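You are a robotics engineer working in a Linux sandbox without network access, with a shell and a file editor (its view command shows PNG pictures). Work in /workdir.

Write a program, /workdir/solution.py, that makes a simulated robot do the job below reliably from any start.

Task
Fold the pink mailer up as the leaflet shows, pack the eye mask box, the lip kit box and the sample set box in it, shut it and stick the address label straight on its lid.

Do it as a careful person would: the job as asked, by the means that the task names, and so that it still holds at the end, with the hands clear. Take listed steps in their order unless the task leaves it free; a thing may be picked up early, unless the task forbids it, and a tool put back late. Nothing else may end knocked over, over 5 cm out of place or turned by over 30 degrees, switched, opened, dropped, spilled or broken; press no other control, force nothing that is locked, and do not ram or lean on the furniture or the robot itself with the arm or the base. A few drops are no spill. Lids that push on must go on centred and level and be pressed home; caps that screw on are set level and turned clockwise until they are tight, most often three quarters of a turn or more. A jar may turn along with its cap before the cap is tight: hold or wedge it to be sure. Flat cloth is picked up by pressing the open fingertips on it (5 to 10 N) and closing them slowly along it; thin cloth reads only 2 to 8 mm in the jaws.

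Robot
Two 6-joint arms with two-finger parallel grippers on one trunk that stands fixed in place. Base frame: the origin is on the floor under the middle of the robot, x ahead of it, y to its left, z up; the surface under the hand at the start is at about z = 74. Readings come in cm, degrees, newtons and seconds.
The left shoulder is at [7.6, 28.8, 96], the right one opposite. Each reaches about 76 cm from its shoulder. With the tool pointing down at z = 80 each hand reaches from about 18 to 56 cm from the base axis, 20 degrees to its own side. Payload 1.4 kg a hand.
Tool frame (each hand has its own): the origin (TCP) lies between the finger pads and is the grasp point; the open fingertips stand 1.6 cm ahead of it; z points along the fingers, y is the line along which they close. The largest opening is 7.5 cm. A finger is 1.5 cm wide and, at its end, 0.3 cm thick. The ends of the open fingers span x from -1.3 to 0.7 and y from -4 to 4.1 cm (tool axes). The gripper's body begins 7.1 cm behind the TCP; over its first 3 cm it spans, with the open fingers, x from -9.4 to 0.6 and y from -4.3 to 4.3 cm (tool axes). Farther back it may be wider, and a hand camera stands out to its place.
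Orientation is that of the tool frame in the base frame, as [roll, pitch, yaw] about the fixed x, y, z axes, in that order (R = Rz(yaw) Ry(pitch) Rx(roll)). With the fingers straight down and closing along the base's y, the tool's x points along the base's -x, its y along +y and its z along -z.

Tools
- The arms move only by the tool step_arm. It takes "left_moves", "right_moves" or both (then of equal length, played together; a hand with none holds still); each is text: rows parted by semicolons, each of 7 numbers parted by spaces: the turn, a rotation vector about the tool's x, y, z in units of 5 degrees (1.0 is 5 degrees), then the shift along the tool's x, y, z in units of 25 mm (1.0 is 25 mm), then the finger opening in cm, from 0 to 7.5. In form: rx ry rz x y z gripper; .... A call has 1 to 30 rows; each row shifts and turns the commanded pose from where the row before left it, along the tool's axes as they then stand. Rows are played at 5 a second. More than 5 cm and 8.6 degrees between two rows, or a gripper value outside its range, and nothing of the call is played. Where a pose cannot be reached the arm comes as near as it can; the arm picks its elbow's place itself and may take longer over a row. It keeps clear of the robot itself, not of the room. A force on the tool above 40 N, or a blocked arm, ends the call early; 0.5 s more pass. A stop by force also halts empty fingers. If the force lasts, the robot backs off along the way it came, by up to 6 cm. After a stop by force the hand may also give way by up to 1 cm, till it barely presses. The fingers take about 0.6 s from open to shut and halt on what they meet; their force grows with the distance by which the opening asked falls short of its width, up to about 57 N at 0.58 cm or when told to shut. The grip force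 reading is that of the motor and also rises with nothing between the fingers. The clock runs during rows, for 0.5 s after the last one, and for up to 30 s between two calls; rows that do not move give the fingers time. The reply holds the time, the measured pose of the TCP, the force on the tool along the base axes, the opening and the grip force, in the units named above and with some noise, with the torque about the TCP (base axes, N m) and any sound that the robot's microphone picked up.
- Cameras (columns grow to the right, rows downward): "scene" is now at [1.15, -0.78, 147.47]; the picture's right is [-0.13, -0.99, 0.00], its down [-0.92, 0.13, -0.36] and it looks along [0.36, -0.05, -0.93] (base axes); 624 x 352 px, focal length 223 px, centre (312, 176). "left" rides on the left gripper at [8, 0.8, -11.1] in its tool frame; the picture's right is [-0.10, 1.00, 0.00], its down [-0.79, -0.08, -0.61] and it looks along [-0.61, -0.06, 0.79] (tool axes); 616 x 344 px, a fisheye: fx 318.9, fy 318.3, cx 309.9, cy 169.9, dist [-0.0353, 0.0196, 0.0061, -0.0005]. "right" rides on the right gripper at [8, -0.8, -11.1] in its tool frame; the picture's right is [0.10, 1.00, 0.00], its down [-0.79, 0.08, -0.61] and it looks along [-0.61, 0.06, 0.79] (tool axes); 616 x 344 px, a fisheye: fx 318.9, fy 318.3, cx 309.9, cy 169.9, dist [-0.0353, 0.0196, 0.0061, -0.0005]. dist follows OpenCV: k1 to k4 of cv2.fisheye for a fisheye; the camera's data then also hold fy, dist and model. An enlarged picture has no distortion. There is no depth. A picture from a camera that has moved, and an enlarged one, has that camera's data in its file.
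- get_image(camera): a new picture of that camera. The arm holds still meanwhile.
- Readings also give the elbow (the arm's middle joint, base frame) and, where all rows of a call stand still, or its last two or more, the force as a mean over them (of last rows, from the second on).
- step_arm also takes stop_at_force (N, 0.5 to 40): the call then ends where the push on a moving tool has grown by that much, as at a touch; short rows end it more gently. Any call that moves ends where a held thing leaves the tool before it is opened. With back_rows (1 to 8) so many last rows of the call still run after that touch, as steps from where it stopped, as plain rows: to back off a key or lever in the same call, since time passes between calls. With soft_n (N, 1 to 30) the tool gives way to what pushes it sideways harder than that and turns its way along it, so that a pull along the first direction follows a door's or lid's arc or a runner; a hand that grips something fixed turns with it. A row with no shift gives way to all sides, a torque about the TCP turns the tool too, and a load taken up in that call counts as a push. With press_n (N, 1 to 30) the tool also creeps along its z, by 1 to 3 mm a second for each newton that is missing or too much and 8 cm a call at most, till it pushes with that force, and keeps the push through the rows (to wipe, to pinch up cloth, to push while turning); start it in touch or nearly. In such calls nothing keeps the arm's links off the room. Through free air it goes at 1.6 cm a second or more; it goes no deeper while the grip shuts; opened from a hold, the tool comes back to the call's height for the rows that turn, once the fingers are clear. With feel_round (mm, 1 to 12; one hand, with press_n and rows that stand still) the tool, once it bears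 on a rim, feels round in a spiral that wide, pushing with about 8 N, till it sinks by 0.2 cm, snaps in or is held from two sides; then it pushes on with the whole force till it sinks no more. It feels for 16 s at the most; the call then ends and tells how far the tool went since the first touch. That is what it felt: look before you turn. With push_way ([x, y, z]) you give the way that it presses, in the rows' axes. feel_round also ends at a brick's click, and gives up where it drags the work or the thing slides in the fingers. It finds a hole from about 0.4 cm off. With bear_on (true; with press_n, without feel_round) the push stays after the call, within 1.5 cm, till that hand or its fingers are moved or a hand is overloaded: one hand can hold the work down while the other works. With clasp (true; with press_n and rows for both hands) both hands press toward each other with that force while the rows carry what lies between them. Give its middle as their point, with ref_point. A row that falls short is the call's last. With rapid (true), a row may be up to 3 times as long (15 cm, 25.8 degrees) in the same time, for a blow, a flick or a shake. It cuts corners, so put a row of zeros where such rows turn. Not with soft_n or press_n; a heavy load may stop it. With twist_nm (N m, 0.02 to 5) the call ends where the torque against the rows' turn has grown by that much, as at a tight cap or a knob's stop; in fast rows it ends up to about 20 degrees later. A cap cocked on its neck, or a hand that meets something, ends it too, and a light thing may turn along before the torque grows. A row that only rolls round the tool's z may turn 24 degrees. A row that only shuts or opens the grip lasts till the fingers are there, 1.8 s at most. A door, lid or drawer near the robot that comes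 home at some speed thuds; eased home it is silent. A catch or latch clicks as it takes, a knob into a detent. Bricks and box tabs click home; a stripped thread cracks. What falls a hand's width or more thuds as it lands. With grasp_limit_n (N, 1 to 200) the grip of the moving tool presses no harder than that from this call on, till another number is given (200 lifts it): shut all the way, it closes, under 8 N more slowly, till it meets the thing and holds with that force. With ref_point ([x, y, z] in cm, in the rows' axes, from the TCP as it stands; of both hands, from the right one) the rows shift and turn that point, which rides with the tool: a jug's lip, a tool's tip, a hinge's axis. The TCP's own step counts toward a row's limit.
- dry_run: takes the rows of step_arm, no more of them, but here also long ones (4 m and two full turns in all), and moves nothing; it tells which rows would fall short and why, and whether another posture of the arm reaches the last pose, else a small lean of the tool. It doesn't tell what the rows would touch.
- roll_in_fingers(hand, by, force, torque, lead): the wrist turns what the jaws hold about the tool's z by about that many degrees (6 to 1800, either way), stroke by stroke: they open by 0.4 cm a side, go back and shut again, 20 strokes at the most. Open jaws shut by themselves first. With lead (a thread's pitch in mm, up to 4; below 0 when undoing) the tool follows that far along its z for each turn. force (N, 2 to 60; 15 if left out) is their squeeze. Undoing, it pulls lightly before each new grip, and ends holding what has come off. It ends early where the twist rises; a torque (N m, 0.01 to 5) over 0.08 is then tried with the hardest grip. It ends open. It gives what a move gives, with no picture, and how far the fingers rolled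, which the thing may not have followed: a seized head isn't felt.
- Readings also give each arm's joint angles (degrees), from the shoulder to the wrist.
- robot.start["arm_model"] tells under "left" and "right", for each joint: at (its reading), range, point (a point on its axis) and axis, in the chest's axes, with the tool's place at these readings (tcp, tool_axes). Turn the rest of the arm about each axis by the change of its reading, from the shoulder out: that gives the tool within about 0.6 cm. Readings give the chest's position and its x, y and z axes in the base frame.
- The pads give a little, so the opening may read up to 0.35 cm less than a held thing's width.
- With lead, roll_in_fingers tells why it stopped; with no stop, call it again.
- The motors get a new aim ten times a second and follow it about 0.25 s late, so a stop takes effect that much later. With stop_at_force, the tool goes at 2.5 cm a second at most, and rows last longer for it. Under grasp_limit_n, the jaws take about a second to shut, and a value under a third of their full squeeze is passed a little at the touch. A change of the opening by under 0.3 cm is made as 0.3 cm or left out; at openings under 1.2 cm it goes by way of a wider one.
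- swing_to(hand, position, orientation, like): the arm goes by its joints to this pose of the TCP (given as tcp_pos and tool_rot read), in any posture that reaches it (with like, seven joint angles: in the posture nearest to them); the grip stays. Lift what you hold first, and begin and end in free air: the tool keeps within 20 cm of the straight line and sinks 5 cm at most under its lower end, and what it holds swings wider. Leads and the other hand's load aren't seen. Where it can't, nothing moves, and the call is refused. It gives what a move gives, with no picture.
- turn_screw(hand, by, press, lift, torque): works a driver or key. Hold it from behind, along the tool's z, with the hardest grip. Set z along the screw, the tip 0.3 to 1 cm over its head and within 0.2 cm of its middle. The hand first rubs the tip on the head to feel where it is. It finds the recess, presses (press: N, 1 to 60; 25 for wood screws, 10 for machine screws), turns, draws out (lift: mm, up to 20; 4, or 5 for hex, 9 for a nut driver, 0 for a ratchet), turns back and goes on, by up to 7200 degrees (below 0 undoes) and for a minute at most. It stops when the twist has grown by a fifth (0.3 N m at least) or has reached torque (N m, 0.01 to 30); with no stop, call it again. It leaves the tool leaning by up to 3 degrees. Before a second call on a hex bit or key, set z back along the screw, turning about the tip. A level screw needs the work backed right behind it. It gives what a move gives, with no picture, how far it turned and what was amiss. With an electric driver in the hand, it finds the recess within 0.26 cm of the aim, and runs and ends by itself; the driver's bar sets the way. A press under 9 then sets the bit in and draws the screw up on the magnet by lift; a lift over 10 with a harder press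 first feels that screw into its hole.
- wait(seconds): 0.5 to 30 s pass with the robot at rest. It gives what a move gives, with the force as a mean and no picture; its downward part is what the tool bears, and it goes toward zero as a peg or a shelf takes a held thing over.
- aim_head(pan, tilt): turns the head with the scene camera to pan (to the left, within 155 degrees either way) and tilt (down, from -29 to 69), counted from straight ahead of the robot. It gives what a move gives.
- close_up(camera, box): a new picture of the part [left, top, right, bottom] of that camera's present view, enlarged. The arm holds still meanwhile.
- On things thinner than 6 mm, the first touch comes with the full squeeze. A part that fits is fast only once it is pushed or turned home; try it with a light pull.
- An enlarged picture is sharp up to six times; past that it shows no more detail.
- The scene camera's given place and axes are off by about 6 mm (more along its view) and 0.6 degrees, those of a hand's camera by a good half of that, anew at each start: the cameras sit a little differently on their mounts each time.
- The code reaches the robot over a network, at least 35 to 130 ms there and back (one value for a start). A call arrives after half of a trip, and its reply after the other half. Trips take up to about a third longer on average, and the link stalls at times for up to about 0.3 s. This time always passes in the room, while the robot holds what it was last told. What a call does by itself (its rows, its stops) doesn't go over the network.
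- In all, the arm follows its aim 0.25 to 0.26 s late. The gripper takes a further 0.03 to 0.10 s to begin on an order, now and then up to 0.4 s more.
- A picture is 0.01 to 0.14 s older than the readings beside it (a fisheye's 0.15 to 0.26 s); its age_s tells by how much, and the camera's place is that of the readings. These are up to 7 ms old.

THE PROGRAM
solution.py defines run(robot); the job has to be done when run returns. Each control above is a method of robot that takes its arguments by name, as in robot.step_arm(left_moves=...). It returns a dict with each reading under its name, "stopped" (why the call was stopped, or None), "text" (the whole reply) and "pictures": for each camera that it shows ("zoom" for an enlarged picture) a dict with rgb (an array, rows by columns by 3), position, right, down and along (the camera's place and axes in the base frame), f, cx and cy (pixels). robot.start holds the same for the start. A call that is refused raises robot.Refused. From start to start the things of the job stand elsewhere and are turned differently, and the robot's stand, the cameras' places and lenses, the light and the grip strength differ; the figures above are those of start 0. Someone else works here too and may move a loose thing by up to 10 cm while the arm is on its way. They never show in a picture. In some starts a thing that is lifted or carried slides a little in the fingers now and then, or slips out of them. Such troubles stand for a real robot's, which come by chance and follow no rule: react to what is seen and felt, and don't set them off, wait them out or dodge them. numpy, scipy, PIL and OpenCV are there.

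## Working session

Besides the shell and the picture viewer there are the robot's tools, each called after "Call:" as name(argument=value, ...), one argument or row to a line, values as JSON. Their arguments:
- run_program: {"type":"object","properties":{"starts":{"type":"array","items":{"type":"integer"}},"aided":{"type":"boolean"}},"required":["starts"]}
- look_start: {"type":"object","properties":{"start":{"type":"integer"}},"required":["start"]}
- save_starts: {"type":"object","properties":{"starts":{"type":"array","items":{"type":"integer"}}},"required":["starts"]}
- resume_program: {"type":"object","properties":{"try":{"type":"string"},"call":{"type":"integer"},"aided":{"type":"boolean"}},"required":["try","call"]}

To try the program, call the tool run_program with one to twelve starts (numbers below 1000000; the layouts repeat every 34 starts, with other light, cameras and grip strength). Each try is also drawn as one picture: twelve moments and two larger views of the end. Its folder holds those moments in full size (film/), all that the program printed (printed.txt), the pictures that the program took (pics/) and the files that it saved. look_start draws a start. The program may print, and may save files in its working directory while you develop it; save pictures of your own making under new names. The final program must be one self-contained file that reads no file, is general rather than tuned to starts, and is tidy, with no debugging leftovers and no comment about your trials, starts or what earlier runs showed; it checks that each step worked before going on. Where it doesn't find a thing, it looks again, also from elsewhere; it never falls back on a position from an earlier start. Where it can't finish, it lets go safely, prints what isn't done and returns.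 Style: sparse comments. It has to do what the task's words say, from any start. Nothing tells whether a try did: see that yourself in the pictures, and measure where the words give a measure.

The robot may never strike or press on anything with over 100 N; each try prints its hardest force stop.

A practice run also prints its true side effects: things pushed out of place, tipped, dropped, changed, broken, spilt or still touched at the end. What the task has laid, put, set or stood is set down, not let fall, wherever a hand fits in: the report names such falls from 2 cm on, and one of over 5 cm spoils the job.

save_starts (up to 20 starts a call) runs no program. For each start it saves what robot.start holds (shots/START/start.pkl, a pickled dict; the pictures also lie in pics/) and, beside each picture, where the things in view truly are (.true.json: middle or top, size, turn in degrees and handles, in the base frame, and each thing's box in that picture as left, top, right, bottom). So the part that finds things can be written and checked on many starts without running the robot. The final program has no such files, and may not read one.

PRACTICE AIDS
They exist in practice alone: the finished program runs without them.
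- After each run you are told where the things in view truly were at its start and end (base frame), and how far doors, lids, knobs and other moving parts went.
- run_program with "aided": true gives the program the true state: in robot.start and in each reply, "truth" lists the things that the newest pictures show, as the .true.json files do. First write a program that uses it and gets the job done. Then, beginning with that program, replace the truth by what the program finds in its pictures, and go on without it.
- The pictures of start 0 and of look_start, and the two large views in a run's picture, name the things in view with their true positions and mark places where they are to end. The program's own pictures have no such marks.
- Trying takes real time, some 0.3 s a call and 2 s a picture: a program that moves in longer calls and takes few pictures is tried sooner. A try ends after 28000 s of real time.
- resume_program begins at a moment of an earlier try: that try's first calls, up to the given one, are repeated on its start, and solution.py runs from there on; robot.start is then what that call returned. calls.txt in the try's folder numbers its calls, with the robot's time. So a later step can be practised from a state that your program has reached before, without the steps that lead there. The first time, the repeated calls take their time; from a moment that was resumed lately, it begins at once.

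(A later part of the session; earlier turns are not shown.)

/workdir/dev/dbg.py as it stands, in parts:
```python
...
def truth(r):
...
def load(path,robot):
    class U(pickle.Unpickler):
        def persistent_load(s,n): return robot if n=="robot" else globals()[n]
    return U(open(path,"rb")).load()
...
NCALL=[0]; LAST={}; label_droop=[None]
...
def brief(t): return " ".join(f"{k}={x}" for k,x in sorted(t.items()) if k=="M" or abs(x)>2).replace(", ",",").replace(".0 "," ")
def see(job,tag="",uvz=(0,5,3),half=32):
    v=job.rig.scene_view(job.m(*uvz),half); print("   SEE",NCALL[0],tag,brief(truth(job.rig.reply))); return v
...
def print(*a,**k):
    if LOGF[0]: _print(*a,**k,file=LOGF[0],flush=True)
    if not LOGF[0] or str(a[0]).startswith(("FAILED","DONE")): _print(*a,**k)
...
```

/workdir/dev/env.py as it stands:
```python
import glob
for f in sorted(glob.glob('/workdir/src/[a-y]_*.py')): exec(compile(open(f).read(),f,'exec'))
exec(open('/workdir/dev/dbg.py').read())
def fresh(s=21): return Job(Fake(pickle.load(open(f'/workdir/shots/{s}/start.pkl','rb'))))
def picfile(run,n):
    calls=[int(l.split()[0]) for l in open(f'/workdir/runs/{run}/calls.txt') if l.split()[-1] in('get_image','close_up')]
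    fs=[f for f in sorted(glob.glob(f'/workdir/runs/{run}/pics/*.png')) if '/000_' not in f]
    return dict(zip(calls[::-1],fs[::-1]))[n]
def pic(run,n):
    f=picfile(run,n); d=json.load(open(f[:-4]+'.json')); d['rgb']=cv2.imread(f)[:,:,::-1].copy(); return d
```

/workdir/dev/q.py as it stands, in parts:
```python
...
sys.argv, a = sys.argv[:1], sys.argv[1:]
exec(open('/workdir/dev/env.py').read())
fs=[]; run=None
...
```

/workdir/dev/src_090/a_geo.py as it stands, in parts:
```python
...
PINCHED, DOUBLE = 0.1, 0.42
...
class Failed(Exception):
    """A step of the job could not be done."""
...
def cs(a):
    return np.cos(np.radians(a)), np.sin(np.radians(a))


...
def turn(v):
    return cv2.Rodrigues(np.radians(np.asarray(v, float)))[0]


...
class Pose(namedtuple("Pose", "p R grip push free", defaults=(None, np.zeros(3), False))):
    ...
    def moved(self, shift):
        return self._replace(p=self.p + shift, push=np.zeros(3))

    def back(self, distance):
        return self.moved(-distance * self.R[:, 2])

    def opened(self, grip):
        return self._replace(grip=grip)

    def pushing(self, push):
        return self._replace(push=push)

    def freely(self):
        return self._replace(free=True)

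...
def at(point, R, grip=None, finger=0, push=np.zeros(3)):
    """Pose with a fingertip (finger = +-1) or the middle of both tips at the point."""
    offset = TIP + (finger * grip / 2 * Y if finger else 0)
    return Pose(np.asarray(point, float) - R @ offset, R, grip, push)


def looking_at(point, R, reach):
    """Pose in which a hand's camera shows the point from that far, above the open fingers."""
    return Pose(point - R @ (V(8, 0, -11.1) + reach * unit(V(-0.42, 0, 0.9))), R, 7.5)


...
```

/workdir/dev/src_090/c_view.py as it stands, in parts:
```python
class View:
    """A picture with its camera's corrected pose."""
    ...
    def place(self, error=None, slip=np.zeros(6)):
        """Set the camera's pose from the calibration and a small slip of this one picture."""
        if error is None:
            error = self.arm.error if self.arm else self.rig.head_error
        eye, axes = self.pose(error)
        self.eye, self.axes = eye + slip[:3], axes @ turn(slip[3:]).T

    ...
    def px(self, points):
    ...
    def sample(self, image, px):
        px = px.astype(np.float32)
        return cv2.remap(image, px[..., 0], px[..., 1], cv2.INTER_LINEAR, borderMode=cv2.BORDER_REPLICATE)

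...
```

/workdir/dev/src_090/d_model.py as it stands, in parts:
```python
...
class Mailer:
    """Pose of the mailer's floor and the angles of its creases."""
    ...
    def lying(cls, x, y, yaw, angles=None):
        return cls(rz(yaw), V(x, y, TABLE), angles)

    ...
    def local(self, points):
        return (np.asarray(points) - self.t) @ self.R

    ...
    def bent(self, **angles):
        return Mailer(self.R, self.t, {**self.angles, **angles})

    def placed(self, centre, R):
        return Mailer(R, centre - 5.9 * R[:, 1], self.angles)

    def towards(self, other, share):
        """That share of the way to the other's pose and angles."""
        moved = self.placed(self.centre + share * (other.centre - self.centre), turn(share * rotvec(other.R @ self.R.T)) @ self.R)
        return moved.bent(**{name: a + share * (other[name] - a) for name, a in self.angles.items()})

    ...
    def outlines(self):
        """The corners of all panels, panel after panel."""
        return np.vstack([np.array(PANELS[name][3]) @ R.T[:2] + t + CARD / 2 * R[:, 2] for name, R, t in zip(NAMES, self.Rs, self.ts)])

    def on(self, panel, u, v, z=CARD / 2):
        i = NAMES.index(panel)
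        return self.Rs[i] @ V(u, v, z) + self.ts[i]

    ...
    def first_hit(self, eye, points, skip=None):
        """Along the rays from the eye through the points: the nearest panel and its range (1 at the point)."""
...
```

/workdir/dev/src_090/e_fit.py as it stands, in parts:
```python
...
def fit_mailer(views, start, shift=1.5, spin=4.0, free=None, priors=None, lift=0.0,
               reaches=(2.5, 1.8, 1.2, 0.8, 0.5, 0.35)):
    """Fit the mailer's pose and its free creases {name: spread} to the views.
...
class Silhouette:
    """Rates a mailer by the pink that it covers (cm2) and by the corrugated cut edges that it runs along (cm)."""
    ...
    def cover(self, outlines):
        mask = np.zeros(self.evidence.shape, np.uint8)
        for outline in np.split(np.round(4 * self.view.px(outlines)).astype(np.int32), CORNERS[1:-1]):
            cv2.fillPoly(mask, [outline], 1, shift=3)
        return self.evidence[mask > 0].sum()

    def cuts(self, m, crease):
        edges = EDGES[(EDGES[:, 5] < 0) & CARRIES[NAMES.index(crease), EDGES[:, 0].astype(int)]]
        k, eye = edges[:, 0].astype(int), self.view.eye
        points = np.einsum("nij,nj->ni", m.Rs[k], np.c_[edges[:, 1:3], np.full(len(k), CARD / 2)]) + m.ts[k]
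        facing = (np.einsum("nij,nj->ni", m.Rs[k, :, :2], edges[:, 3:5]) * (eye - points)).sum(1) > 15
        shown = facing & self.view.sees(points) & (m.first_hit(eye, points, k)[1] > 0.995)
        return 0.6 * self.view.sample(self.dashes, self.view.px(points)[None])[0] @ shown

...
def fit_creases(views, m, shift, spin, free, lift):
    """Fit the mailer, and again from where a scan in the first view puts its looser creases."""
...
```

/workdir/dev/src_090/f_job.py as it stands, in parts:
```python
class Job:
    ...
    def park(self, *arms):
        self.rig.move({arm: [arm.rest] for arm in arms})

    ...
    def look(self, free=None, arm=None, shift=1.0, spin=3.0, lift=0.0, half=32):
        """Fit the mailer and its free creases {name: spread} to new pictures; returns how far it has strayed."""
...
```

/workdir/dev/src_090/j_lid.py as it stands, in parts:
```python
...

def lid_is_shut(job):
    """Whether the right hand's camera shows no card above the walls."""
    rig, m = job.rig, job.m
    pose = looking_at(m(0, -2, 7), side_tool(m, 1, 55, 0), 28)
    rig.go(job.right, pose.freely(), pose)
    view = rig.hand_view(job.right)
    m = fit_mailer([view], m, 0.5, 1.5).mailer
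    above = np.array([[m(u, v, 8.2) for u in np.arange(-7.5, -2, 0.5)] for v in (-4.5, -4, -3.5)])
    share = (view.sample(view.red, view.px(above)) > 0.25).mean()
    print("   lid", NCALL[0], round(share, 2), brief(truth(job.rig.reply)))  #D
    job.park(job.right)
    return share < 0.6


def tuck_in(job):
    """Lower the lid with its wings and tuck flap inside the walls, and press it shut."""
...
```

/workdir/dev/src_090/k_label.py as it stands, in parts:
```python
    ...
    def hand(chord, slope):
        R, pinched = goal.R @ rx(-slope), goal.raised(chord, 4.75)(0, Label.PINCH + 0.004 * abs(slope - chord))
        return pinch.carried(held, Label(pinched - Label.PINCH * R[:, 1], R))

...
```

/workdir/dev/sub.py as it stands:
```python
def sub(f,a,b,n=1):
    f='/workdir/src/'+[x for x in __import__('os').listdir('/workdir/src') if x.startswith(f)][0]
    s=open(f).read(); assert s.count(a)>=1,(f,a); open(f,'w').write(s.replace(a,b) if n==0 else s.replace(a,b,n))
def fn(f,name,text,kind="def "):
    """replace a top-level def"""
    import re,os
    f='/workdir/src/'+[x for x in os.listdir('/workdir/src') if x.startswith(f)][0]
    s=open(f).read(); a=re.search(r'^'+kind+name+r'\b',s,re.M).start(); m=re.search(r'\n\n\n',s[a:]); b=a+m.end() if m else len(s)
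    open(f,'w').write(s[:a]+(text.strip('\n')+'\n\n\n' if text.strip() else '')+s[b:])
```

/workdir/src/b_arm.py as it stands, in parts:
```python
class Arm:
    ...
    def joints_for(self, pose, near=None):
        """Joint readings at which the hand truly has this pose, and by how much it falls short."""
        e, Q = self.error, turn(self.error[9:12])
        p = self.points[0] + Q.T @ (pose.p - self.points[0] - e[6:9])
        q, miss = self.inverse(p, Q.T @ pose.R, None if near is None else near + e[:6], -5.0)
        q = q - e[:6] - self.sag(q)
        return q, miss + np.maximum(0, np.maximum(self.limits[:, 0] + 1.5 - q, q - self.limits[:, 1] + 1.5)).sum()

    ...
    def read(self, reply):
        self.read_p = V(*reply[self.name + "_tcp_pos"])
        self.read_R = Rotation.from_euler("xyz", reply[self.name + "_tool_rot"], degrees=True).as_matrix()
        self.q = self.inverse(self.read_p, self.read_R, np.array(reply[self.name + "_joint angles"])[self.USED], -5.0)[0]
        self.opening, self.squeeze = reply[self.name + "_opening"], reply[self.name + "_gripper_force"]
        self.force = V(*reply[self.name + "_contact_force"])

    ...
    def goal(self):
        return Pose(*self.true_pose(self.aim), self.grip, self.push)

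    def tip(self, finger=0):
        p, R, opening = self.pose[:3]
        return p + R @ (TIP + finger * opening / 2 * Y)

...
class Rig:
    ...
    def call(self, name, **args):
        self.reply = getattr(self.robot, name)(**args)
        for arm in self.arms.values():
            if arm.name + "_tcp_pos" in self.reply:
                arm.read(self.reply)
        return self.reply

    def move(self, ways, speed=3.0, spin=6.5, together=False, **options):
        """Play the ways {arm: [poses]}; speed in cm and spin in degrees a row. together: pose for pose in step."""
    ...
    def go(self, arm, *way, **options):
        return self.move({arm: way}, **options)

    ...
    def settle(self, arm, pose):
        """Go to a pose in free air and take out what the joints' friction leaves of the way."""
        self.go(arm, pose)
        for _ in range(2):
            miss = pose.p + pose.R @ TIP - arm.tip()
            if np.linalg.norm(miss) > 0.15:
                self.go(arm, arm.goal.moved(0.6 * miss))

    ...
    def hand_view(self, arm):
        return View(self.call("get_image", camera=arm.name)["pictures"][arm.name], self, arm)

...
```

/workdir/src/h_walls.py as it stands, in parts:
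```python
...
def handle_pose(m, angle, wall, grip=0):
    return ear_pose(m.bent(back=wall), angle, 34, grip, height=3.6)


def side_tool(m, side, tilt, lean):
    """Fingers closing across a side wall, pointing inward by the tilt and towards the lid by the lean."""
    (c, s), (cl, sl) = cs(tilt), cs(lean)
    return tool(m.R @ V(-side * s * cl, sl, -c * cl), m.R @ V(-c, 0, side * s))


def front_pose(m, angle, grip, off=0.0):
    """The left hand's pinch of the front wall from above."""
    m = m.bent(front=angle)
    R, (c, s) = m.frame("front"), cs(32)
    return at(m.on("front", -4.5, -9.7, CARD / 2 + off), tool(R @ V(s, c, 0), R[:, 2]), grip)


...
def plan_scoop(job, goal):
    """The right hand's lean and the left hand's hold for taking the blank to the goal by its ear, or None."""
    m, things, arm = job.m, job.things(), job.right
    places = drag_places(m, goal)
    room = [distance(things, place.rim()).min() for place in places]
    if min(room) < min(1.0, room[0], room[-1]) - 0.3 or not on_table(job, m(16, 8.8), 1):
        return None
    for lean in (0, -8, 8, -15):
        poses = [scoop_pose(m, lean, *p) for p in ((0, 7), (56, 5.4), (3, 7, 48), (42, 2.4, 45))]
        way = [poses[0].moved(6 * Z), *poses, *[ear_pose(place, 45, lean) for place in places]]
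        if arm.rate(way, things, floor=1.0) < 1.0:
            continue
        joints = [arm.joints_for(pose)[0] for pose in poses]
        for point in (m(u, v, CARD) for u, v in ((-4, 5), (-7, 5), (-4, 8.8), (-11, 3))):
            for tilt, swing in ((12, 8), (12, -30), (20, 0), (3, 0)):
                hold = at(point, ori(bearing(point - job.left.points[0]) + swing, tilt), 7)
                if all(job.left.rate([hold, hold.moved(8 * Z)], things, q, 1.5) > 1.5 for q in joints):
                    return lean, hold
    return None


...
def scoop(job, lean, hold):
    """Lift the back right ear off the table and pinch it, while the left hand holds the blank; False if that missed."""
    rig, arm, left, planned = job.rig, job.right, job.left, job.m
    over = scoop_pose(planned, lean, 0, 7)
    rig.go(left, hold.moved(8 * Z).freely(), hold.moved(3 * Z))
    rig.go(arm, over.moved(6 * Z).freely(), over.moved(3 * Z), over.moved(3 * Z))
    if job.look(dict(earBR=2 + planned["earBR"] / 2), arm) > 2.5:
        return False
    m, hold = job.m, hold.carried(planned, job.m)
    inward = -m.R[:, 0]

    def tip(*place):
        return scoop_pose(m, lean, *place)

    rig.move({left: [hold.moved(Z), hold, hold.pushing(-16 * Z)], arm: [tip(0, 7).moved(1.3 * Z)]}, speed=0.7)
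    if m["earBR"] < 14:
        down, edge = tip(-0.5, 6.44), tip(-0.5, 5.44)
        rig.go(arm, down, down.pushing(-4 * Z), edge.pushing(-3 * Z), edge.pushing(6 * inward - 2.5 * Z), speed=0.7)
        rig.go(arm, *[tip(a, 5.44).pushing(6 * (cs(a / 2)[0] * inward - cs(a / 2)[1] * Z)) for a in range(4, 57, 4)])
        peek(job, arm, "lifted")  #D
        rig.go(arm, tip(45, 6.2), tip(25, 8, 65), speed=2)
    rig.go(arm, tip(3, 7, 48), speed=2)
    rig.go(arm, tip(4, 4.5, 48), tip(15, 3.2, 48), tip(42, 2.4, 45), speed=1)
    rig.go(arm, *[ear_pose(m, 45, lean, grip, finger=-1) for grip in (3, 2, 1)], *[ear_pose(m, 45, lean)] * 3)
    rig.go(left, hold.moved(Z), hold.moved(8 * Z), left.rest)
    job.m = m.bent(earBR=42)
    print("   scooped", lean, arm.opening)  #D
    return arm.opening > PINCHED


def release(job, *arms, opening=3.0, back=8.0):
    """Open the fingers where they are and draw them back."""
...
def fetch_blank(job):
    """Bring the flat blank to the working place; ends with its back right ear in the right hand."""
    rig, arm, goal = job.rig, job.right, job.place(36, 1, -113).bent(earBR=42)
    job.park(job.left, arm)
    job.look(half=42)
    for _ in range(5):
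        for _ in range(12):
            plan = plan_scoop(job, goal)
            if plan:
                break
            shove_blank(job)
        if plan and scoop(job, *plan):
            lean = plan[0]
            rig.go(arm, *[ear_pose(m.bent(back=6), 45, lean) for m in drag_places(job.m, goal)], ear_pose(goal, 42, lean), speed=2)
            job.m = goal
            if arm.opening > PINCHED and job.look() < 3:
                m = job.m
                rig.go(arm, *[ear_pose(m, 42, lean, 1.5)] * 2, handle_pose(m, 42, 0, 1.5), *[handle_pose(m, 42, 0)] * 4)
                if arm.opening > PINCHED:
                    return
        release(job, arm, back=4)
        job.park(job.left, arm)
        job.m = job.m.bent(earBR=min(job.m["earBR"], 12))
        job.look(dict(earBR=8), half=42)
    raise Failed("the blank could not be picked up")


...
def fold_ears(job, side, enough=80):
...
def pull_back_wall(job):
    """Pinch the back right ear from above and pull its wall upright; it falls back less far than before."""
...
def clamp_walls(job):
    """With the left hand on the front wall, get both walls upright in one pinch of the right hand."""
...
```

```bash
cd /workdir && for s in 15 12; do echo == $s; awk '/STEP clamp_walls/,0' runs/090_start$s/log.txt | grep -v SAVED | cut -c1-210 | head -32; done; ls runs/090_start15/*.pkl runs/091_start12/*.pkl
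```

```text
== 15
STEP clamp_walls
   SEE 91 ear M=([43.0,-1.0,74.1],-100.0,0) back=70.9 earBR=150 front=88.7 wingR=-8.2
   SEE 96 ear M=([42.9,-0.9,74.1],-100.0,0) back=70.9 earBR=89.4 earFR=172 front=88.6
   LOOK 100 (42.9,-0.7,-100) moved [ 1.  -0.5] -1 share 0.78/138 err [0.03 0.21] -0 z0.0 tilt0 front=90/89 back=70/71 lid=0/-1 wingR=-2 earBR=91 earFR=97/96 | 
   back ear 0.21
   SEE 104 pulled M=([42.9,-1.0,74.1],-101.0,0) back=82.5 earBR=89.4 earFR=96.5 front=88.5 wingR=-8.2
   LOOK 107 (42.9,-0.7,-100) moved [-0. -0.] -0 share 0.69/95 err [0.02 0.29] 1 z0.0 tilt0 front=90/89 back=78 earBR=91/89 earFR=97/96 | back~=78 wingR=-8.2
   both ears 0.23
   LOOK 111 (43.0,-0.7,-100) moved [0. 0.] 0 share 0.69/99 err [0.06 0.23] -0 z0.0 tilt0 back=78/80 lid=0 | earFR=90.9 wingR=-8.2
   LOOK 113 (43.0,-0.7,-100) moved [0. 0.] 0 share 0.67/99 err [-0.03  0.24] 0 z0.0 tilt0 back=79/80 lid=0 | earFR=91.1 wingR=-8.2
   LOOK 115 (42.9,-0.6,-100) moved [-0.   0.1] -0 share 0.83/126 err [-0.08  0.29] -0 z0.0 tilt0 back=80/81 lid=0 | earFR=91.8 wingR=-8.2
   LOOK 117 (43.0,-0.6,-100) moved [0. 0.] 0 share 0.82/117 err [-0.04  0.29] 0 z0.0 tilt0 back=83/84 lid=0 | earFR=92.6 wingR=-8.2
   LOOK 119 (43.0,-0.6,-100) moved [-0.  0.] 0 share 0.77/113 err [-0.05  0.31] 0 z0.0 tilt0 back=85/85 lid=0 | earFR=92.9 wingR=-8.2
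   clamped 0.26 2.771816633414982
   LOOK 123 (43.0,-0.5,-99) moved [0.1 0.1] 1 share 0.79/165 err [0.04 0.26] 1 z0.0 tilt0 front=89/88 back=85/86 lid=0/-1 | earBR=92.8 earFR=92.9 wingR=-8.2
STEP left_side
   LOOK 125 (42.1,-3.8,-102) moved [3.1 2.2] -14 share 0.54/97 err [-0.11  0.34] -0 z0.1 tilt0 front=89/51 back=81/82 lid=0/-1 | earBR=76.3 wingR=-8.2
   SEE 128 ear M=([38.7,-6.8,74.7],-79.0,3) back=83 earBR=101 earFR=89.1 front=50.6 outerR=3.3
   SEE 133 ear M=([37.2,-10.4,74.7],-63.0,3) back=84.2 earBL=3 earBR=118.5 earFR=88.7 front=50 outerR=3.3
   LOOK 138 (35.7,-11.0,-68) moved [-6.4 -7.2] 34 share 0.23/44 err [-1.58 -0.66] -5 z0.6 tilt3 front=89/50 back=78/84 lid=0/-0 wingR=-6/-8 earBL=79/1 earFL=82 | earBR=118.1
   SEE 141 ear M=([36.9,-13.4,74.2],-56.0,0) back=84.4 earBL=61.4 earBR=129.2 earFR=88.7 front=50.8
   LOOK 146 (34.9,-13.4,-62) moved [-0.8 -2.4] 6 share 0.23/37 err [-2.07 -0.09] -6 z0.1 tilt0 front=89/51 back=80/85 lid=0/-0 wingR=-9/-8 earBL=37/34 earFL=82 | earBR=128.2
   NOTE 147 stopped in row 20 (left hand): the force on the tool passed its limit at 40 N (the readings are from after the stop); the commanded pose is now the measured one
   NOTE 149 left hand out of reach, approached as far as the arm can: row 4 (row 4: the arm would meet the robot's body; short by 1.1 cm and 2.0 degrees)
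   NOTE 151 left hand out of reach, approached as far as the arm can: row 1 (row 1: the arm would meet the robot's body; short by 1.9 cm and 4.0 degrees)
   NOTE 153 left hand out of reach, approached as far as the arm can: row 1 (row 1: the arm would meet the robot's body; short by 3.3 cm and 7.0 degrees)
   NOTE 155 left hand out of reach, approached as far as the arm can: row 1 (row 1: the arm would meet the robot's body; short by 3.2 cm and 8.0 degrees)
   NOTE 157 left hand out of reach, approached as far as the arm can: row 1 (row 1: the arm would meet the robot's body; short by 3.0 cm and 8.0 degrees)
   SEE 160 ear M=([37.9,-10.6,74.2],-68.0,0) back=86.4 earBL=70.2 earBR=115.7 earFR=88.7 front=50.5
   NOTE 162 left hand out of reach, approached as far as the arm can: row 7 (row 7: the arm would meet the robot's body; short by 0.8 cm and 2.0 degrees)
   NOTE 164 left hand out of reach, approached as far as the arm can: row 1 (row 1: the arm would meet the robot's body; short by 2.0 cm and 5.0 degrees)
   NOTE 166 left hand out of reach, approached as far as the arm can: row 1 (row 1: the arm would meet the robot's body; short by 4.1 cm and 6.0 degrees)
== 12
STEP clamp_walls
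   SEE 80 ear M=([43.0,0.4,74.1],-99.0,0) back=70.5 earBR=154.5 front=88.8 wingR=-4.3
   SEE 85 ear M=([42.9,0.4,74.1],-99.0,0) back=70.5 earBR=92.2 earFR=172 front=88.8
   LOOK 89 (42.5,-0.0,-99) moved [ 0.7 -0.2] 0 share 0.78/142 err [-0.42 -0.44] 0 z0.0 tilt0 front=90/89 back=71/70 lid=0/-1 wingR=-4 earBR=94/92 earFR=97/96 | 
   back ear 0.2
   SEE 93 pulled M=([43.0,0.5,74.1],-99.0,0) back=82.1 earBR=90.2 earFR=95.6 front=88.8 wingR=-4.3
   LOOK 96 (42.5,0.0,-99) moved [0.  0.1] 0 share 0.76/106 err [-0.51 -0.47] 0 z0.0 tilt0 front=90/89 back=78 earBR=92/90 earFR=96/96 | back~=78
   both ears 0.28
   LOOK 100 (42.5,0.1,-99) moved [0.  0.1] 0 share 0.81/130 err [-0.5  -0.39] 0 z0.0 tilt0 back=81/81 lid=0 | earFR=91.2
   LOOK 102 (42.5,0.1,-98) moved [0. 0.] 0 share 0.86/138 err [-0.48 -0.38] 1 z0.0 tilt0 back=85/85 lid=0 | earFR=90.4
   clamped 0.22 1.4323912841368918
   LOOK 106 (42.6,0.1,-98) moved [ 0. -0.] 0 share 0.83/177 err [-0.54 -0.48] -0 z0.1 tilt0 front=89/89 back=85/85 lid=-0/-1 | 
STEP left_side
   LOOK 108 (38.6,-3.8,-89) moved [-0.4  0.2] -1 share 0.85/182 err [-0.4  -0.42] 0 z0.1 tilt1 front=89/88 back=85/85 lid=-1/-1 | 
   SEE 111 ear M=([39.7,-3.4,74.1],-92.0,0) back=85 earBL=165.2 earBR=87.3 earFR=86.5 front~=88
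   SEE 116 ear M=([38.8,-4.1,74.2],-86.0,0) back=85.2 earBL=91.1 earBR=92.7 earFL=150.2 earFR=93.3 front=87.8
   LOOK 120 (38.4,-4.5,-86) moved [-0.2 -0.6] 3 share 0.81/153 err [-0.44 -0.37] 0 z0.0 tilt0 front=89/88 back=85/85 lid=-1/-1 wingR=-3/-4 earBL=94/91 earFL=82 | earBR=92.5 earFR=93.1
   SEE 124 under M=([39.5,-6.1,74.2],-85.0,0) back=86.5 earBR=99 earFR=90.3 front=51.1 innerL=8.4 outerL=11.5 topL=9.1
   PEEK 126 pressed M=([38.3,-6.8,74.1],-76.0,0) back=86.5 earBL=91.1 earBR=106.3 earFL=86.7 earFR=90.3 front~=51 outerL=85.9
   PEEK 132 low M=([38.2,-10.8,74.1],-72.0,0) back=86.2 earBL=90.7 earBR=122 earFR=90.3 front=50.6 innerL=3.3 outerL=65.2 topL=3.6
   NOTE 134 the left forearm leant on something, up to 12 N
   PEEK 135 tilt M=([38.5,-12.5,74.2],-72.0,0) back=87 earBL=90.7 earBR=121.7 earFR=90.3 front=50.6 innerL=24.8 outerL=42.7 topL=26.0
   NOTE 136 the left forearm leant on something, up to 14 N
   NOTE 137 the left forearm leant on something, up to 7 N
   PEEK 138 open M=([37.8,-10.9,74.2],-67.0,0) back=86.3 earBL=90.6 earBR=123.5 earFR=90.3 front=50.6 innerL=27.7 outerL=41.7 topL=31.5
   NOTE 140 the left forearm leant on something, up to 18 N
   PEEK 141 tilt M=([38.4,-12.7,74.2],-70.0,0) back=86.9 earBL=90.6 earBR=122.9 earFR=90.3 front=50.6 innerL=26.6 outerL=41.9 topL=30.9
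   NOTE 142 the left forearm leant on something, up to 17 N
   NOTE 143 the left forearm leant on something, up to 12 N
   PEEK 144 open M=([37.7,-11.0,74.2],-67.0,0) back=85.9 earBL=90.6 earBR=123.7 earFR=90.3 front=50.6 innerL=27.4 outerL=41.8 topL=32.8
   NOTE 146 the left forearm leant on something, up to 19 N
   PEEK 147 tilt M=([38.4,-12.5,74.2],-71.0,0) back=86.7 earBL=90.6 earBR=121.8 earFR=90.3 front=50.6 innerL=26.8 outerL=41.3 topL=32.7
runs/090_start15/choose_places.pkl
runs/090_start15/clamp_walls.pkl
runs/090_start15/clear_cartons.pkl
runs/090_start15/crease_back_wall.pkl
runs/090_start15/failed.pkl
runs/090_start15/fetch_blank.pkl
runs/090_start15/raise_front_wall.pkl
runs/090_start15/survey.pkl
runs/091_start12/choose_places.pkl
runs/091_start12/clamp_walls.pkl
runs/091_start12/clear_cartons.pkl
runs/091_start12/crease_back_wall.pkl
runs/091_start12/fetch_blank.pkl
runs/091_start12/raise_front_wall.pkl
runs/091_start12/survey.pkl
```

```bash
cd /workdir && cat > dev/t.py <<'E'
exec(open('/workdir/dev/env.py').read())
def test(run,n,x,y,yaw,**ang):
    job,_=load(f'/workdir/runs/{run}/clamp_walls.pkl',None)
    m=Mailer.lying(x,y,yaw,{**job.m.angles,**ang})
    v=View(pic(run,n),job.rig)
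    free=dict(front=13,back=4,lid=1)
    f=fit_creases([v],m,1.0,3.0,free,0)
    S=Silhouette(v,f.mailer)
    sc=[round(0.3*S.cover(f.mailer.bent(front=a).outlines())+2*S.cuts(f.mailer.bent(front=a),"front"),1) for a in (40,50,60,70,80,85,90,95)]
    print(run,n,f.mailer.t[:2],round(f.mailer.yaw),{k:round(f.mailer[k]) for k in free},round(f.share,2),np.array(sc)-max(sc))
test('090_start15',125,39,-6,-88)
test('090_start15',123,43,-0.6,-100)
test('090_start12',108,39,-4,-88)
test('090_start12',120,38.6,-3.8,-89,earBL=90,earFL=88)
test('090_start12',124,38.4,-4.5,-86,earBL=90,earFL=88)
import re
for s in (3,5,10,11,13,14,16,17,18,19):
    t=open(f'runs/090_start{s}/log.txt').read().split("STEP left_side")[1].split("STEP")[0]
    for k,(n,x,y,yaw) in enumerate(re.findall(r"LOOK (\d+) \(([-\d.]+),([-\d.]+),([-\d]+)\)",t)[:2]):
        test(f'090_start{s}',int(n),float(x),float(y),float(yaw),**(dict(earBL=90,earFL=88) if k else {}))
E
python dev/t.py
```

```text
090_start15 125 [42.08 -3.76] -102 {'front': 53, 'back': 81, 'lid': 0} 0.66 [-38.6   0.  -43.  -49.1 -49.2 -50.2 -51.  -51.6]
090_start15 123 [43.09 -0.55] -99 {'front': 89, 'back': 86, 'lid': 0} 0.71 [-60.3 -54.8 -42.  -39.4 -38.7 -29.4   0.  -35.2]
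090_start12 108 [38.62 -3.83] -89 {'front': 89, 'back': 85, 'lid': -1} 0.84 [-67.  -60.5 -52.7 -42.1 -43.8 -39.9   0.  -40. ]
090_start12 120 [38.34 -4.43] -86 {'front': 89, 'back': 85, 'lid': 0} 0.83 [-46.2 -38.4 -37.  -27.3 -26.6 -18.6   0.  -26.2]
090_start12 124 [39.06 -6.43] -85 {'front': 52, 'back': 86, 'lid': 0} 0.53 [-34.3   0.  -36.9 -43.5 -47.5 -48.7 -50.3 -51. ]
090_start3 249 [ 38.93 -12.19] -88 {'front': 89, 'back': 84, 'lid': 1} 0.87 [-66.4 -57.6 -49.8 -40.4 -40.5 -38.9   0.  -35.1]
090_start3 261 [ 39.16 -12.38] -87 {'front': 92, 'back': 84, 'lid': 0} 0.79 [-54.7 -46.1 -43.6 -36.4 -33.3 -31.4   0.  -29. ]
090_start5 110 [ 38.65 -16.02] -88 {'front': 92, 'back': 85, 'lid': -1} 0.8 [-62.  -54.  -46.3 -37.9 -38.5 -37.9   0.  -26.8]
090_start5 122 [ 38.63 -16.33] -86 {'front': 92, 'back': 85, 'lid': -1} 0.81 [-44.4 -34.5 -33.7 -27.9 -26.8 -25.6   0.  -14.3]
090_start10 162 [38.79 -4.  ] -88 {'front': 89, 'back': 88, 'lid': 0} 0.76 [-58.7 -51.5 -42.8 -35.6 -35.  -30.3   0.  -34.1]
090_start10 175 [38.84 -4.64] -86 {'front': 89, 'back': 88, 'lid': 1} 0.76 [-38.9 -32.2 -29.3 -22.8 -21.  -17.6   0.  -22.6]
090_start11 153 [38.71 -5.93] -88 {'front': 89, 'back': 86, 'lid': 0} 0.84 [-59.9 -53.9 -45.4 -35.9 -37.3 -36.4   0.  -35.4]
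090_start11 165 [38.5  -6.51] -86 {'front': 89, 'back': 86, 'lid': 0} 0.79 [-47.1 -39.4 -38.1 -30.1 -29.3 -28.9   0.  -28.5]
090_start13 134 [ 38.74 -10.07] -88 {'front': 92, 'back': 90, 'lid': 0} 0.85 [-60.5 -52.7 -43.4 -35.5 -36.5 -35.9   0.  -28.5]
090_start13 146 [ 38.55 -10.41] -86 {'front': 89, 'back': 90, 'lid': 0} 0.78 [-49.2 -41.3 -38.9 -33.6 -31.9 -31.    0.  -31.4]
090_start14 140 [38.59 -3.9 ] -88 {'front': 89, 'back': 89, 'lid': 1} 0.8 [-60.  -52.7 -43.9 -37.7 -37.4 -35.2   0.  -37.2]
090_start14 152 [38.42 -4.33] -85 {'front': 89, 'back': 88, 'lid': 1} 0.79 [-49.4 -41.9 -39.7 -32.4 -28.9 -27.1   0.  -29.3]Traceback (most recent call last):
  File "/workdir/dev/t.py", line 18, in <module>
    t=open(f'runs/090_start{s}/log.txt').read().split("STEP left_side")[1].split("STEP")[0]
      ~~~~~~~~~~~~~~~~~~~~~~~~~~~~~~~~~~~~~~~~~~~~~~~~~~~~~~~~~~~~~~~~~^^^
IndexError: list index out of range
```

```bash
cd /workdir && cat > /tmp/ed.py <<'E'
exec(open('/workdir/dev/sub.py').read())
fn('j_lid','lid_is_shut','''
def lid_is_shut(job):
    """Whether the right hand's camera shows no card just above the walls."""
    rig, m = job.rig, job.m
    pose = looking_at(m(0, -2, 7), side_tool(m, 1, 55, 0), 28)
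    rig.go(job.right, pose.freely(), pose)
    view = rig.hand_view(job.right)
    m = fit_mailer([view], m, 0.5, 1.5).mailer
    above = m.t + np.mgrid[-7.5:0:0.5, -4.5:-2:0.5, 8:9.1:0.5].reshape(3, -1).T @ m.R.T
    above = above[m.first_hit(view.eye, above - 0.6 * Z)[0] < 0]
    share = (view.sample(view.red, view.px(above)[None]) > 0.25).mean() if len(above) else 0
    print("   lid", NCALL[0], len(above), round(share, 2), brief(truth(job.rig.reply)))  #D
    job.park(job.right)
    return share < 0.5
''')
sub('h_walls','''        joints = [arm.joints_for(pose)[0] for pose in poses]
''','''        joints = [arm.joints_for(pose)[0] for pose in poses]
        if max(q[2] for q in joints[:2]) > 154:
            continue
''')
sub('h_walls','''    return arm.opening > PINCHED


def release''','''    return PINCHED < arm.opening < 1


def release''')
sub('h_walls','''    job.look(half=42)
    for _ in range(5):''','''    job.look(half=42)
    for _ in range(8):''')
fn('h_walls','crease_back_wall','''
def regain_ear(job):
    """Take the back right ear again after it has slipped from the fingers."""
    rig, arm = job.rig, job.right
    release(job, arm, opening=4, back=6)
    job.park(job.left, arm)
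    job.m = Mailer.lying(*job.m.t[:2], job.m.yaw, dict(back=42, earBR=15))
    job.look(dict(back=12, earBR=8), shift=2, spin=8, half=42)
    job.look(dict(back=3, lid=2, earBR=6), half=42)
    m, wall = job.m, job.m["back"]
    if wall < 16:
        return fetch_blank(job)
    angle = max(m["earBR"], 42 - wall / 3)
    wide = handle_pose(m, angle, wall, 5.5)
    rig.go(arm, wide.back(7).freely(), wide, speed=2)
    rig.go(arm, wide.opened(2), *[wide.opened(0)] * 4)
    print("   ear again", arm.opening)  #D


def crease_back_wall(job):
    """Fold the back wall well over by its ear and keep it there, so that it will stand by itself."""
    rig, arm, last = job.rig, job.right, job.place(38, 0, -80)

    def sweep(wall):
        m = first.towards(last, np.clip((wall - max(first["back"], 20)) / 70, 0, 1))
        return handle_pose(m, np.interp(wall, (0, 60, 90, 115), (42, 22, 10, 0)), wall)

    for _ in range(4):
        first = job.m
        if arm.opening > PINCHED:
            rig.go(arm, *[sweep(wall) for wall in (*range(10, 141, 10), 145) if wall > first["back"]])
            see(job, "over")  #D
            rig.call("wait", seconds=25)
            last = first.towards(last, min((145 - max(first["back"], 20)) / 70, 1))
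            rig.go(arm, *[handle_pose(last, np.interp(wall, (60, 90, 115), (22, 10, 0)), wall) for wall in range(140, 79, -10)])
            job.m = last.bent(back=80, earBR=14)
        print("   creased", arm.opening)  #D
        if arm.opening > PINCHED:
            return
        regain_ear(job)
    raise Failed("the back wall could not be creased")
''')
E
python /tmp/ed.py; grep -n "def crease_back_wall" -A24 src/h_walls.py | head -5
```

```text
168:def crease_back_wall(job):
169-    """Fold the back wall well over by its ear and keep it there, so that it will stand by itself."""
170-    rig, arm, last = job.rig, job.right, job.place(38, 0, -80)
171-
172-    def sweep(wall):
```

```bash
cd /workdir && cat > /tmp/ed.py <<'E'
exec(open('/workdir/dev/sub.py').read())
fn('h_walls','regain_ear','''
def take_stock(job):
    """Let go of the mailer and see how its walls and ears have sprung back."""
    release(job, job.left, job.right, opening=4)
    job.park(job.left, job.right)
    job.m = Mailer.lying(*job.m.t[:2], job.m.yaw, job.m.angles).bent(front=42, back=42)
    job.look(dict(front=12, back=12), shift=2, spin=8, half=42)
    job.look(dict(front=3, back=4, lid=2, earBR=10, earFR=8, earBL=8, earFL=8), half=42)


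def regain_ear(job):
    """Take the back right ear again where it stands."""
    rig, arm, m, wall = job.rig, job.right, job.m, job.m["back"]
    if wall < 16:
        return fetch_blank(job)
    wide = handle_pose(m, max(m["earBR"], 42 - wall / 3), wall, 5.5)
    rig.go(arm, wide.back(7).freely(), wide, speed=2)
    rig.go(arm, wide.opened(2), *[wide.opened(0)] * 4)
    print("   ear again", arm.opening)  #D
''')
fn('h_walls','crease_back_wall','''
def crease_back_wall(job):
    """Fold the back wall well over by its ear and keep it there, so that it will stand by itself."""
    rig, arm = job.rig, job.right

    def sweep(wall):
        m = first.towards(last, np.clip((wall - 20) / 70, 0, 1))
        return handle_pose(m, np.interp(wall, (0, 60, 90, 115), (42, 22, 10, 0)), wall)

    for _ in range(4):
        first, last = job.m, job.place(38, 0, -80)
        if arm.opening > PINCHED:
            rig.go(arm, *[sweep(wall) for wall in (*range(10, 141, 10), 145) if wall > first["back"]])
            see(job, "over")  #D
            rig.call("wait", seconds=25)
            rig.go(arm, *map(sweep, range(140, 79, -10)))
            job.m = last.bent(back=80, earBR=14)
        print("   creased", arm.opening)  #D
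        if arm.opening > PINCHED:
            return
        take_stock(job)
        regain_ear(job)
    raise Failed("the back wall could not be creased")
''')
fn('h_walls','raise_front_wall','''
def catch_front_wall(job):
    """Lean the back wall back till the floor tips up, take the front wall and set the floor down again."""
    rig, left, right = job.rig, job.left, job.right
    first, last = job.m, job.place(39, 1, -102)
    leaning = [handle_pose(first.towards(last, t), 14 + 10 * t, 80 - 40 * t) for t in np.linspace(0, 1, 6)]
    rig.go(right, *leaning, speed=2, spin=4)
    if right.opening < PINCHED:
        return False
    job.m = last.placed(last.centre, turn(-26 * last.R[:, 0]) @ last.R).bent(back=66, earBR=24)
    job.look(dict(back=6, lid=3, front=2 + last["front"] / 4, wingR=8), lift=1.2)
    tipped = job.m
    wide = front_pose(tipped, 30, 7, -1.5)
    rig.go(left, wide.back(6).moved(6 * Z).freely(), wide.back(6), wide, speed=2)
    rig.go(left, *[front_pose(tipped, 30, *p) for p in ((5, -1), (3, -0.5), (1, 0), (0, 0), (0, 0), (0, 0))])
    print("   front", left.opening)  #D
    if left.opening < PINCHED:
        release(job, left, opening=7)
        job.park(left)
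        rig.go(right, *leaning[::-1], speed=2, spin=4)
        job.m = first
        return False
    flat, shares = job.place(39, 1, -96), np.linspace(0, 1, 8)
    rig.move({left: [front_pose(tipped.towards(flat, t), 30 + 62 * t, 0) for t in shares],
              right: [handle_pose(last.towards(flat, t), 24, 40 + 50 * t, 1.5) for t in shares]}, together=True)
    job.m = flat.bent(back=75, earBR=15)
    release(job, right, back=6)
    job.park(right)
    see(job, "lowered")  #D
    return left.opening > PINCHED


def regain_front_wall(job):
    """Pinch a front wall that has sprung back half way, and bring it upright to the working place."""
    rig, left, m, angle = job.rig, job.left, job.m, job.m["front"]
    rig.go(left, front_pose(m, angle, 5).back(7).freely(), front_pose(m, angle, 5), speed=2)
    rig.go(left, front_pose(m, angle, 2), *[front_pose(m, angle, 0)] * 4)
    print("   front regained", left.opening)  #D
    if left.opening < PINCHED:
        return False
    job.m = job.place(42, 0, -99)
    rig.go(left, *[front_pose(m.towards(job.m, t), angle + (92 - angle) * t, 0) for t in np.linspace(0, 1, 8)], speed=1.5)
    return left.opening > PINCHED


def raise_front_wall(job):
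    """Ends with the left hand holding the front wall upright and the floor down on the table."""
    rig, left = job.rig, job.left
    for _ in range(5):
        if regain_front_wall(job) if job.m["front"] > 32 else catch_front_wall(job):
            rig.go(left, left.goal.pushing(-6 * Z), speed=1)
            rig.go(left, left.pose.opened(0), *[left.pose.opened(1.5)] * 3)
            job.m = job.m.bent(front=68)
            job.look(dict(front=8, back=8, lid=1, earBR=10, wingR=8))
            m = job.m = job.m.bent(front=90)
            rig.go(left, front_pose(m, 85, 1.5), *[front_pose(m, 91, 0)] * 4, front_pose(m, 91, 0).pushing(-3 * Z))
            print("   front again", left.opening)  #D
            if left.opening > PINCHED:
                return
        take_stock(job)
        if job.m["front"] <= 32:
            regain_ear(job)
            crease_back_wall(job)
    raise Failed("the front wall could not be raised")
''')
fn('h_walls','clamp_ears','''
def clamp_ears(job, overlap):
    """Pinch both right ears lightly, drag the back one down till its wall is upright and grip; False if it is not."""
    rig, arm, m = job.rig, job.right, job.m

    def both(wall, grip):
        """Only the last centimetre of the fingers grips, so their tips have to be in the gap between the ears."""
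        point = m.bent(back=wall, earBR=90).on("earBR", 14.42 + overlap, 7.2)
        return at(point, side_tool(m, 1, 0, 22 + 0.4 * (wall - 77)), grip)

    wall = m["back"]
    wide = both(wall, 6).moved(2.5 * max(cs(m["earBR"])[0], 0) * m.R[:, 0])
    rig.go(arm, wide.back(9).freely(), wide)
    rig.settle(arm, both(wall, 1.5))
    start = arm.goal
    # The first touch on thin card is often harder than asked for.
    for opening in (1.5, 1.9, 1.3, 1.7, 2.1, 1.4, 1.8, 2.2, 1.6, 2.0):
        rig.go(arm, *[start.opened(opening)] * 3, grasp_limit_n=4)
        rig.go(arm, *[start.opened(0)] * 7, grasp_limit_n=1)
        print("   both ears", arm.opening, arm.squeeze)  #D
        if arm.squeeze < 9:
            break
    for _ in range(9):
        short = 87 - job.m["back"]
        if abs(short) < 2.5 or wall > 106 or not PINCHED < arm.opening < DOUBLE:
            break
        wall += np.sign(short) * np.clip(0.7 * abs(short) + 4 * (wall == m["back"]), 3, 10)
        rig.go(arm, *[both(wall, 0).moved(start.p - both(m["back"], 0).p)] * 2, speed=0.5)
        job.look(dict(back=5, lid=0.5), shift=0.3, spin=1)
    print("   dragged", arm.opening, arm.squeeze, wall)  #D
    rig.go(arm, *[arm.goal] * 5, grasp_limit_n=200)
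    print("   clamped", arm.opening, m.local(arm.tip()))  #D
    return PINCHED < arm.opening < DOUBLE and 83 < job.m["back"] < 91
''')
fn('h_walls','clamp_walls','''
def clamp_walls(job):
    """With the left hand on the front wall, get both walls upright in one pinch of the right hand."""
    for overlap in (0.45, 0.7, 0.25, 0.55, 0.9, 0.35):
        fold_ears(job, 1, 66)
        if job.m["back"] < 72:
            pull_back_wall(job)
        if job.m["back"] < 69:
            continue
        if clamp_ears(job, overlap):
            release(job, job.left, opening=2)
            job.park(job.left)
            job.m = job.m.bent(front=89, earBR=88, earFR=88)
            if walls_upright(job):
                return
            take_stock(job)
            raise_front_wall(job)
        else:
            release(job, job.right, back=9)
            job.m = job.m.bent(back=min(job.m["back"], 75))
            job.look(dict(front=2, back=6, earBR=8, earFR=6))
    raise Failed("the back wall could not be set upright")


def walls_upright(job):
    """Whether the right hand still has both ears; a wall that it has lost springs far back."""
    job.m = job.m.bent(front=89)
    job.look(dict(front=13, back=4, lid=1), spin=5)
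    return job.right.opening > PINCHED and job.m["front"] > 80 and job.m["back"] > 81
''')
E
python /tmp/ed.py; sed -n 1,20p runs/090_start10/log.txt >/dev/null; for s in 10 5; do echo == $s; awk '/STEP left_side/,0' runs/090_start$s/log.txt | grep -v SAVED | cut -c1-230 | grep -A7 -E "SEE.*under" | head -20; done; grep -h "under" runs/090_start*/log.txt | grep SEE | cut -c1-150
```

```text
== 10
   SEE 179 under M=([39.0,-5.5,74.1],-88.0,0) back=88.4 earBR=92.6 earFR=93 front=88.2 innerL=10.3 outerL=15.5 topL=11.2
   PEEK 181 pressed M=([39.0,-5.5,74.1],-88.0,0) back~=88 earBL=88.8 earBR=92.6 earFL=88.8 earFR=93 front=88.2 innerL=11.9 outerL=82.3 topL=92.7
   PEEK 187 low M=([39.0,-5.5,74.1],-88.0,0) back~=88 earBL=89.5 earBR=92.6 earFL=89.5 earFR=93 front=88.2 innerL=72.7 outerL=89 topL=91.1
   PEEK 190 tilt M=([39.0,-5.6,74.4],-88.0,2) back~=86 earBL=93.8 earBR=92.5 earFL=93.7 earFR=92.8 front=88.3 innerL=80.8 outerL=90.5 topL=83.8
   NOTE 191 left hand out of reach, approached as far as the arm can: row 3 (row 3: the arm would meet the other arm; short by 1.2 cm and 2.0 degrees)
   PEEK 195 open M=([39.1,-5.0,74.2],-88.0,0) back~=90 earBL=89.5 earBR=92.4 earFL=89.5 earFR=92.7 front=88.3 innerL=90.7 outerL=89.1 topL=78.5
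   PEEK 198 tilt M=([39.4,-5.7,74.6],-88.0,3) back~=84 earBL=90 earBR=92.7 earFL=90 earFR=93.4 front=87 innerL=105 outerL=90.4 outerR=2.8 topL=75.2
   NOTE 199 left hand out of reach, approached as far as the arm can: row 3 (row 3: the arm would meet the other arm; short by 1.2 cm and 2.0 degrees)
--
   SEE 213 under M=([38.5,3.2,74.2],-93.0,0) back~=89 earBL=89.9 earFL=89.9 earFR=91.9 front=87.1 innerL=99 outerL=90.3 topL=81.4
   PEEK 215 pressed M=([38.5,3.2,74.1],-93.0,0) back~=88 earBL=89.9 earBR=89 earFL=89.9 earFR=91.9 front~=88 innerL=99 outerL=90.4 topL=81.4
   PEEK 221 low M=([38.5,3.2,74.1],-93.0,0) back~=88 earBL=89.9 earBR=89 earFL=89.9 earFR=91.9 front=87.1 innerL=99 outerL=90.4 topL=81.4
   PEEK 224 tilt M=([38.8,4.0,74.4],-92.0,2) back~=91 earBL=89.6 earBR=89.5 earFL=89.6 earFR=89.3 front=88.1 innerL=99.4 outerL=90.1 topL=81.0
   PEEK 227 open M=([38.8,3.4,74.1],-92.0,0) back~=88 earBL=89.9 earBR=89.1 earFL=89.9 earFR=88.2 front=88.1 innerL=98.8 outerL=90.4 topL=81.6
   PEEK 230 tilt M=([38.9,3.9,74.5],-92.0,2) back~=91 earBL=89.8 earBR=89.9 earFL=89.8 earFR=89.5 front=90.1 innerL=99.1 outerL=90.3 topL=81.3
   PEEK 233 open M=([38.9,3.3,74.1],-91.0,0) back~=88 earBL=89.9 earBR=89.1 earFL=89.9 earFR=86.7 front=89.8 innerL=98.5 outerL=90.4 topL=81.9
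   PEEK 236 tilt M=([39.1,4.2,74.4],-91.0,1) back~=91 earBL=89.6 earBR=89.1 earFL=89.6 earFR=88.5 front=91.3 innerL=98.8 outerL=90 topL=81.6
== 5
   SEE 126 under M=([39.1,-17.2,74.1],-89.0,0) back=85 earBR=92.6 earFR=92.7 front=90.4 innerL=10.4 outerL=13.4 topL=11.2
   PEEK 128 pressed M=([39.1,-17.1,74.1],-89.0,0) back~=83 earBL=108.6 earBR=92.6 earFL=110.8 earFR=92.7 front=90.3 innerL=18.4 topL=155.7
   PEEK 134 low M=([39.0,-16.7,74.1],-89.0,0) back~=84 earBL=108.5 earBR=92 earFL=109.2 earFR=92.2 front=90.3 innerL=27.6 topL=151.1
   PEEK 137 tilt M=([38.8,-16.7,75.1],-86.0,5) back~=77 earBL=106.8 earBR=90 earFL=101.7 earFR=90.7 front=90 innerL=42.7 outerL=-2.9 outerR=5.5 topL=137.2
   PEEK 140 open M=([38.9,-16.4,74.1],-87.0,0) back~=85 earBL=93.9 earBR=91.3 earFL=81.1 earFR=91.7 front=89.9 innerL=17 outerL=2.9 topL=90.2
   PEEK 143 tilt M=([39.4,-16.9,74.8],-88.0,4) back~=79 earBL=88.4 earBR=92 earFL=88.2 earFR=92.4 front=90.1 innerL=17 outerL=2.9 outerR=4.3 topL=90.2
   PEEK 146 open M=([39.2,-16.5,74.1],-88.0,0) back~=85 earBL=88.4 earBR=92.2 earFL=81 earFR=92.4 front=90.2 innerL=17 outerL=2.9 topL=90.2
   PEEK 149 tilt M=([39.6,-17.2,74.8],-89.0,4) back~=80 earBL=88.1 earBR=93.2 earFL=86.9 earFR=93.4 front=90.7 innerL=17 outerL=2.9 outerR=4.1 topL=90.1
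   SEE 179 under M=([39.0,-5.5,74.1],-88.0,0) back=88.4 earBR=92.6 earFR=93 front=88.2 innerL=10.3 outerL=15.5 topL=11.2
   SEE 213 under M=([38.5,3.2,74.2],-93.0,0) back~=89 earBL=89.9 earFL=89.9 earFR=91.9 front=87.1 innerL=99 outerL=90.3 topL=81.4
   SEE 169 under M=([38.5,-7.9,74.1],-89.0,0) back=86.3 earBR=92.8 earFR=93.3 front=87.9 innerL=10.1 outerL=14.1 topL=11.0
   SEE 193 under M=([38.2,3.7,74.3],-92.0,1) back=87.6 earBL=89.8 earFL=89.8 front=87.9 innerL=97.9 innerR=8.3 outerL=90.3 outerR=17.7 topL=82.6 topR=
   SEE 124 under M=([39.5,-6.1,74.2],-85.0,0) back=86.5 earBR=99 earFR=90.3 front=51.1 innerL=8.4 outerL=11.5 topL=9.1
   SEE 150 under M=([38.9,-11.4,74.1],-89.0,0) back=89.8 earBR=92.1 earFR=92.3 front=88.8 innerL=11.2 outerL=10.9 topL=12.0
   SEE 180 under M=([38.4,4.0,74.3],-91.0,1) back=89 earBL=89.9 earFL=89.9 front=88.1 innerL=98.8 innerR=8.7 outerL=90.4 outerR=15.6 topL=81.6 topR=9.
   SEE 156 under M=([39.2,-5.2,74.1],-87.0,0) back=88.9 earBR=92.2 earFR=92.7 front=88.5 innerL=9.8 outerL=14.4 topL=10.7
   SEE 182 under M=([39.7,4.7,74.3],-90.0,1) back=87 earBL=89.9 earFL=89.9 front=86.6 innerL=98 innerR=9.9 outerL=90.4 outerR=13.3 topL=82.4 topR=10.7
   SEE 152 under M=([38.3,-5.4,74.1],-88.0,0) back=87.8 earBR=92.4 earFR=92.8 front=88.3 innerL=11.4 outerL=13.1 topL=12.3
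   SEE 176 under M=([37.9,3.4,74.2],-91.0,1) back=87.9 earBL=89.9 earFL=89.9 front=88.4 innerL=98.3 innerR=8.7 outerL=90.3 outerR=16.2 topL=82.1 topR=
   SEE 125 under M=([38.3,-11.3,74.1],-88.0,0) back=86.3 earBR=92.5 earFR=93 front=88.4 innerL=10.5 outerL=14.8 topL=11.5
   SEE 149 under M=([38.1,3.9,74.3],-92.0,1) back=87.2 earBL=89.9 earFL=89.8 front=88.5 innerL=96.3 innerR=7.8 outerL=90.3 outerR=18.1 topL=84.2 topR=
   SEE 131 under M=([39.6,-5.3,74.1],-89.0,0) back=85.6 earBR=92.5 earFR=93.1 front=88.4 innerL=11 outerL=12.8 topL=11.8
   SEE 161 under M=([39.1,4.1,74.2],-92.0,1) back=87.1 earBL=89.9 earFL=89.9 front=88.5 innerL=95.8 innerR=9.9 outerL=90.3 outerR=16.4 topL=84.7 topR=
   SEE 265 under M=([40.1,-13.7,74.1],-91.0,0) back=84.2 earBR=92.5 earFR=93.1 front=89.4 innerL=9.8 outerL=12.3 topL=10.6
   SEE 295 under M=([39.3,3.6,74.3],-92.0,1) back=86.8 earBL=89.9 earFL=89.9 front=89.5 innerL=99.6 innerR=8.5 outerL=90.3 outerR=16.1 topL=80.8 topR=
   SEE 126 under M=([39.1,-17.2,74.1],-89.0,0) back=85 earBR=92.6 earFR=92.7 front=90.4 innerL=10.4 outerL=13.4 topL=11.2
```

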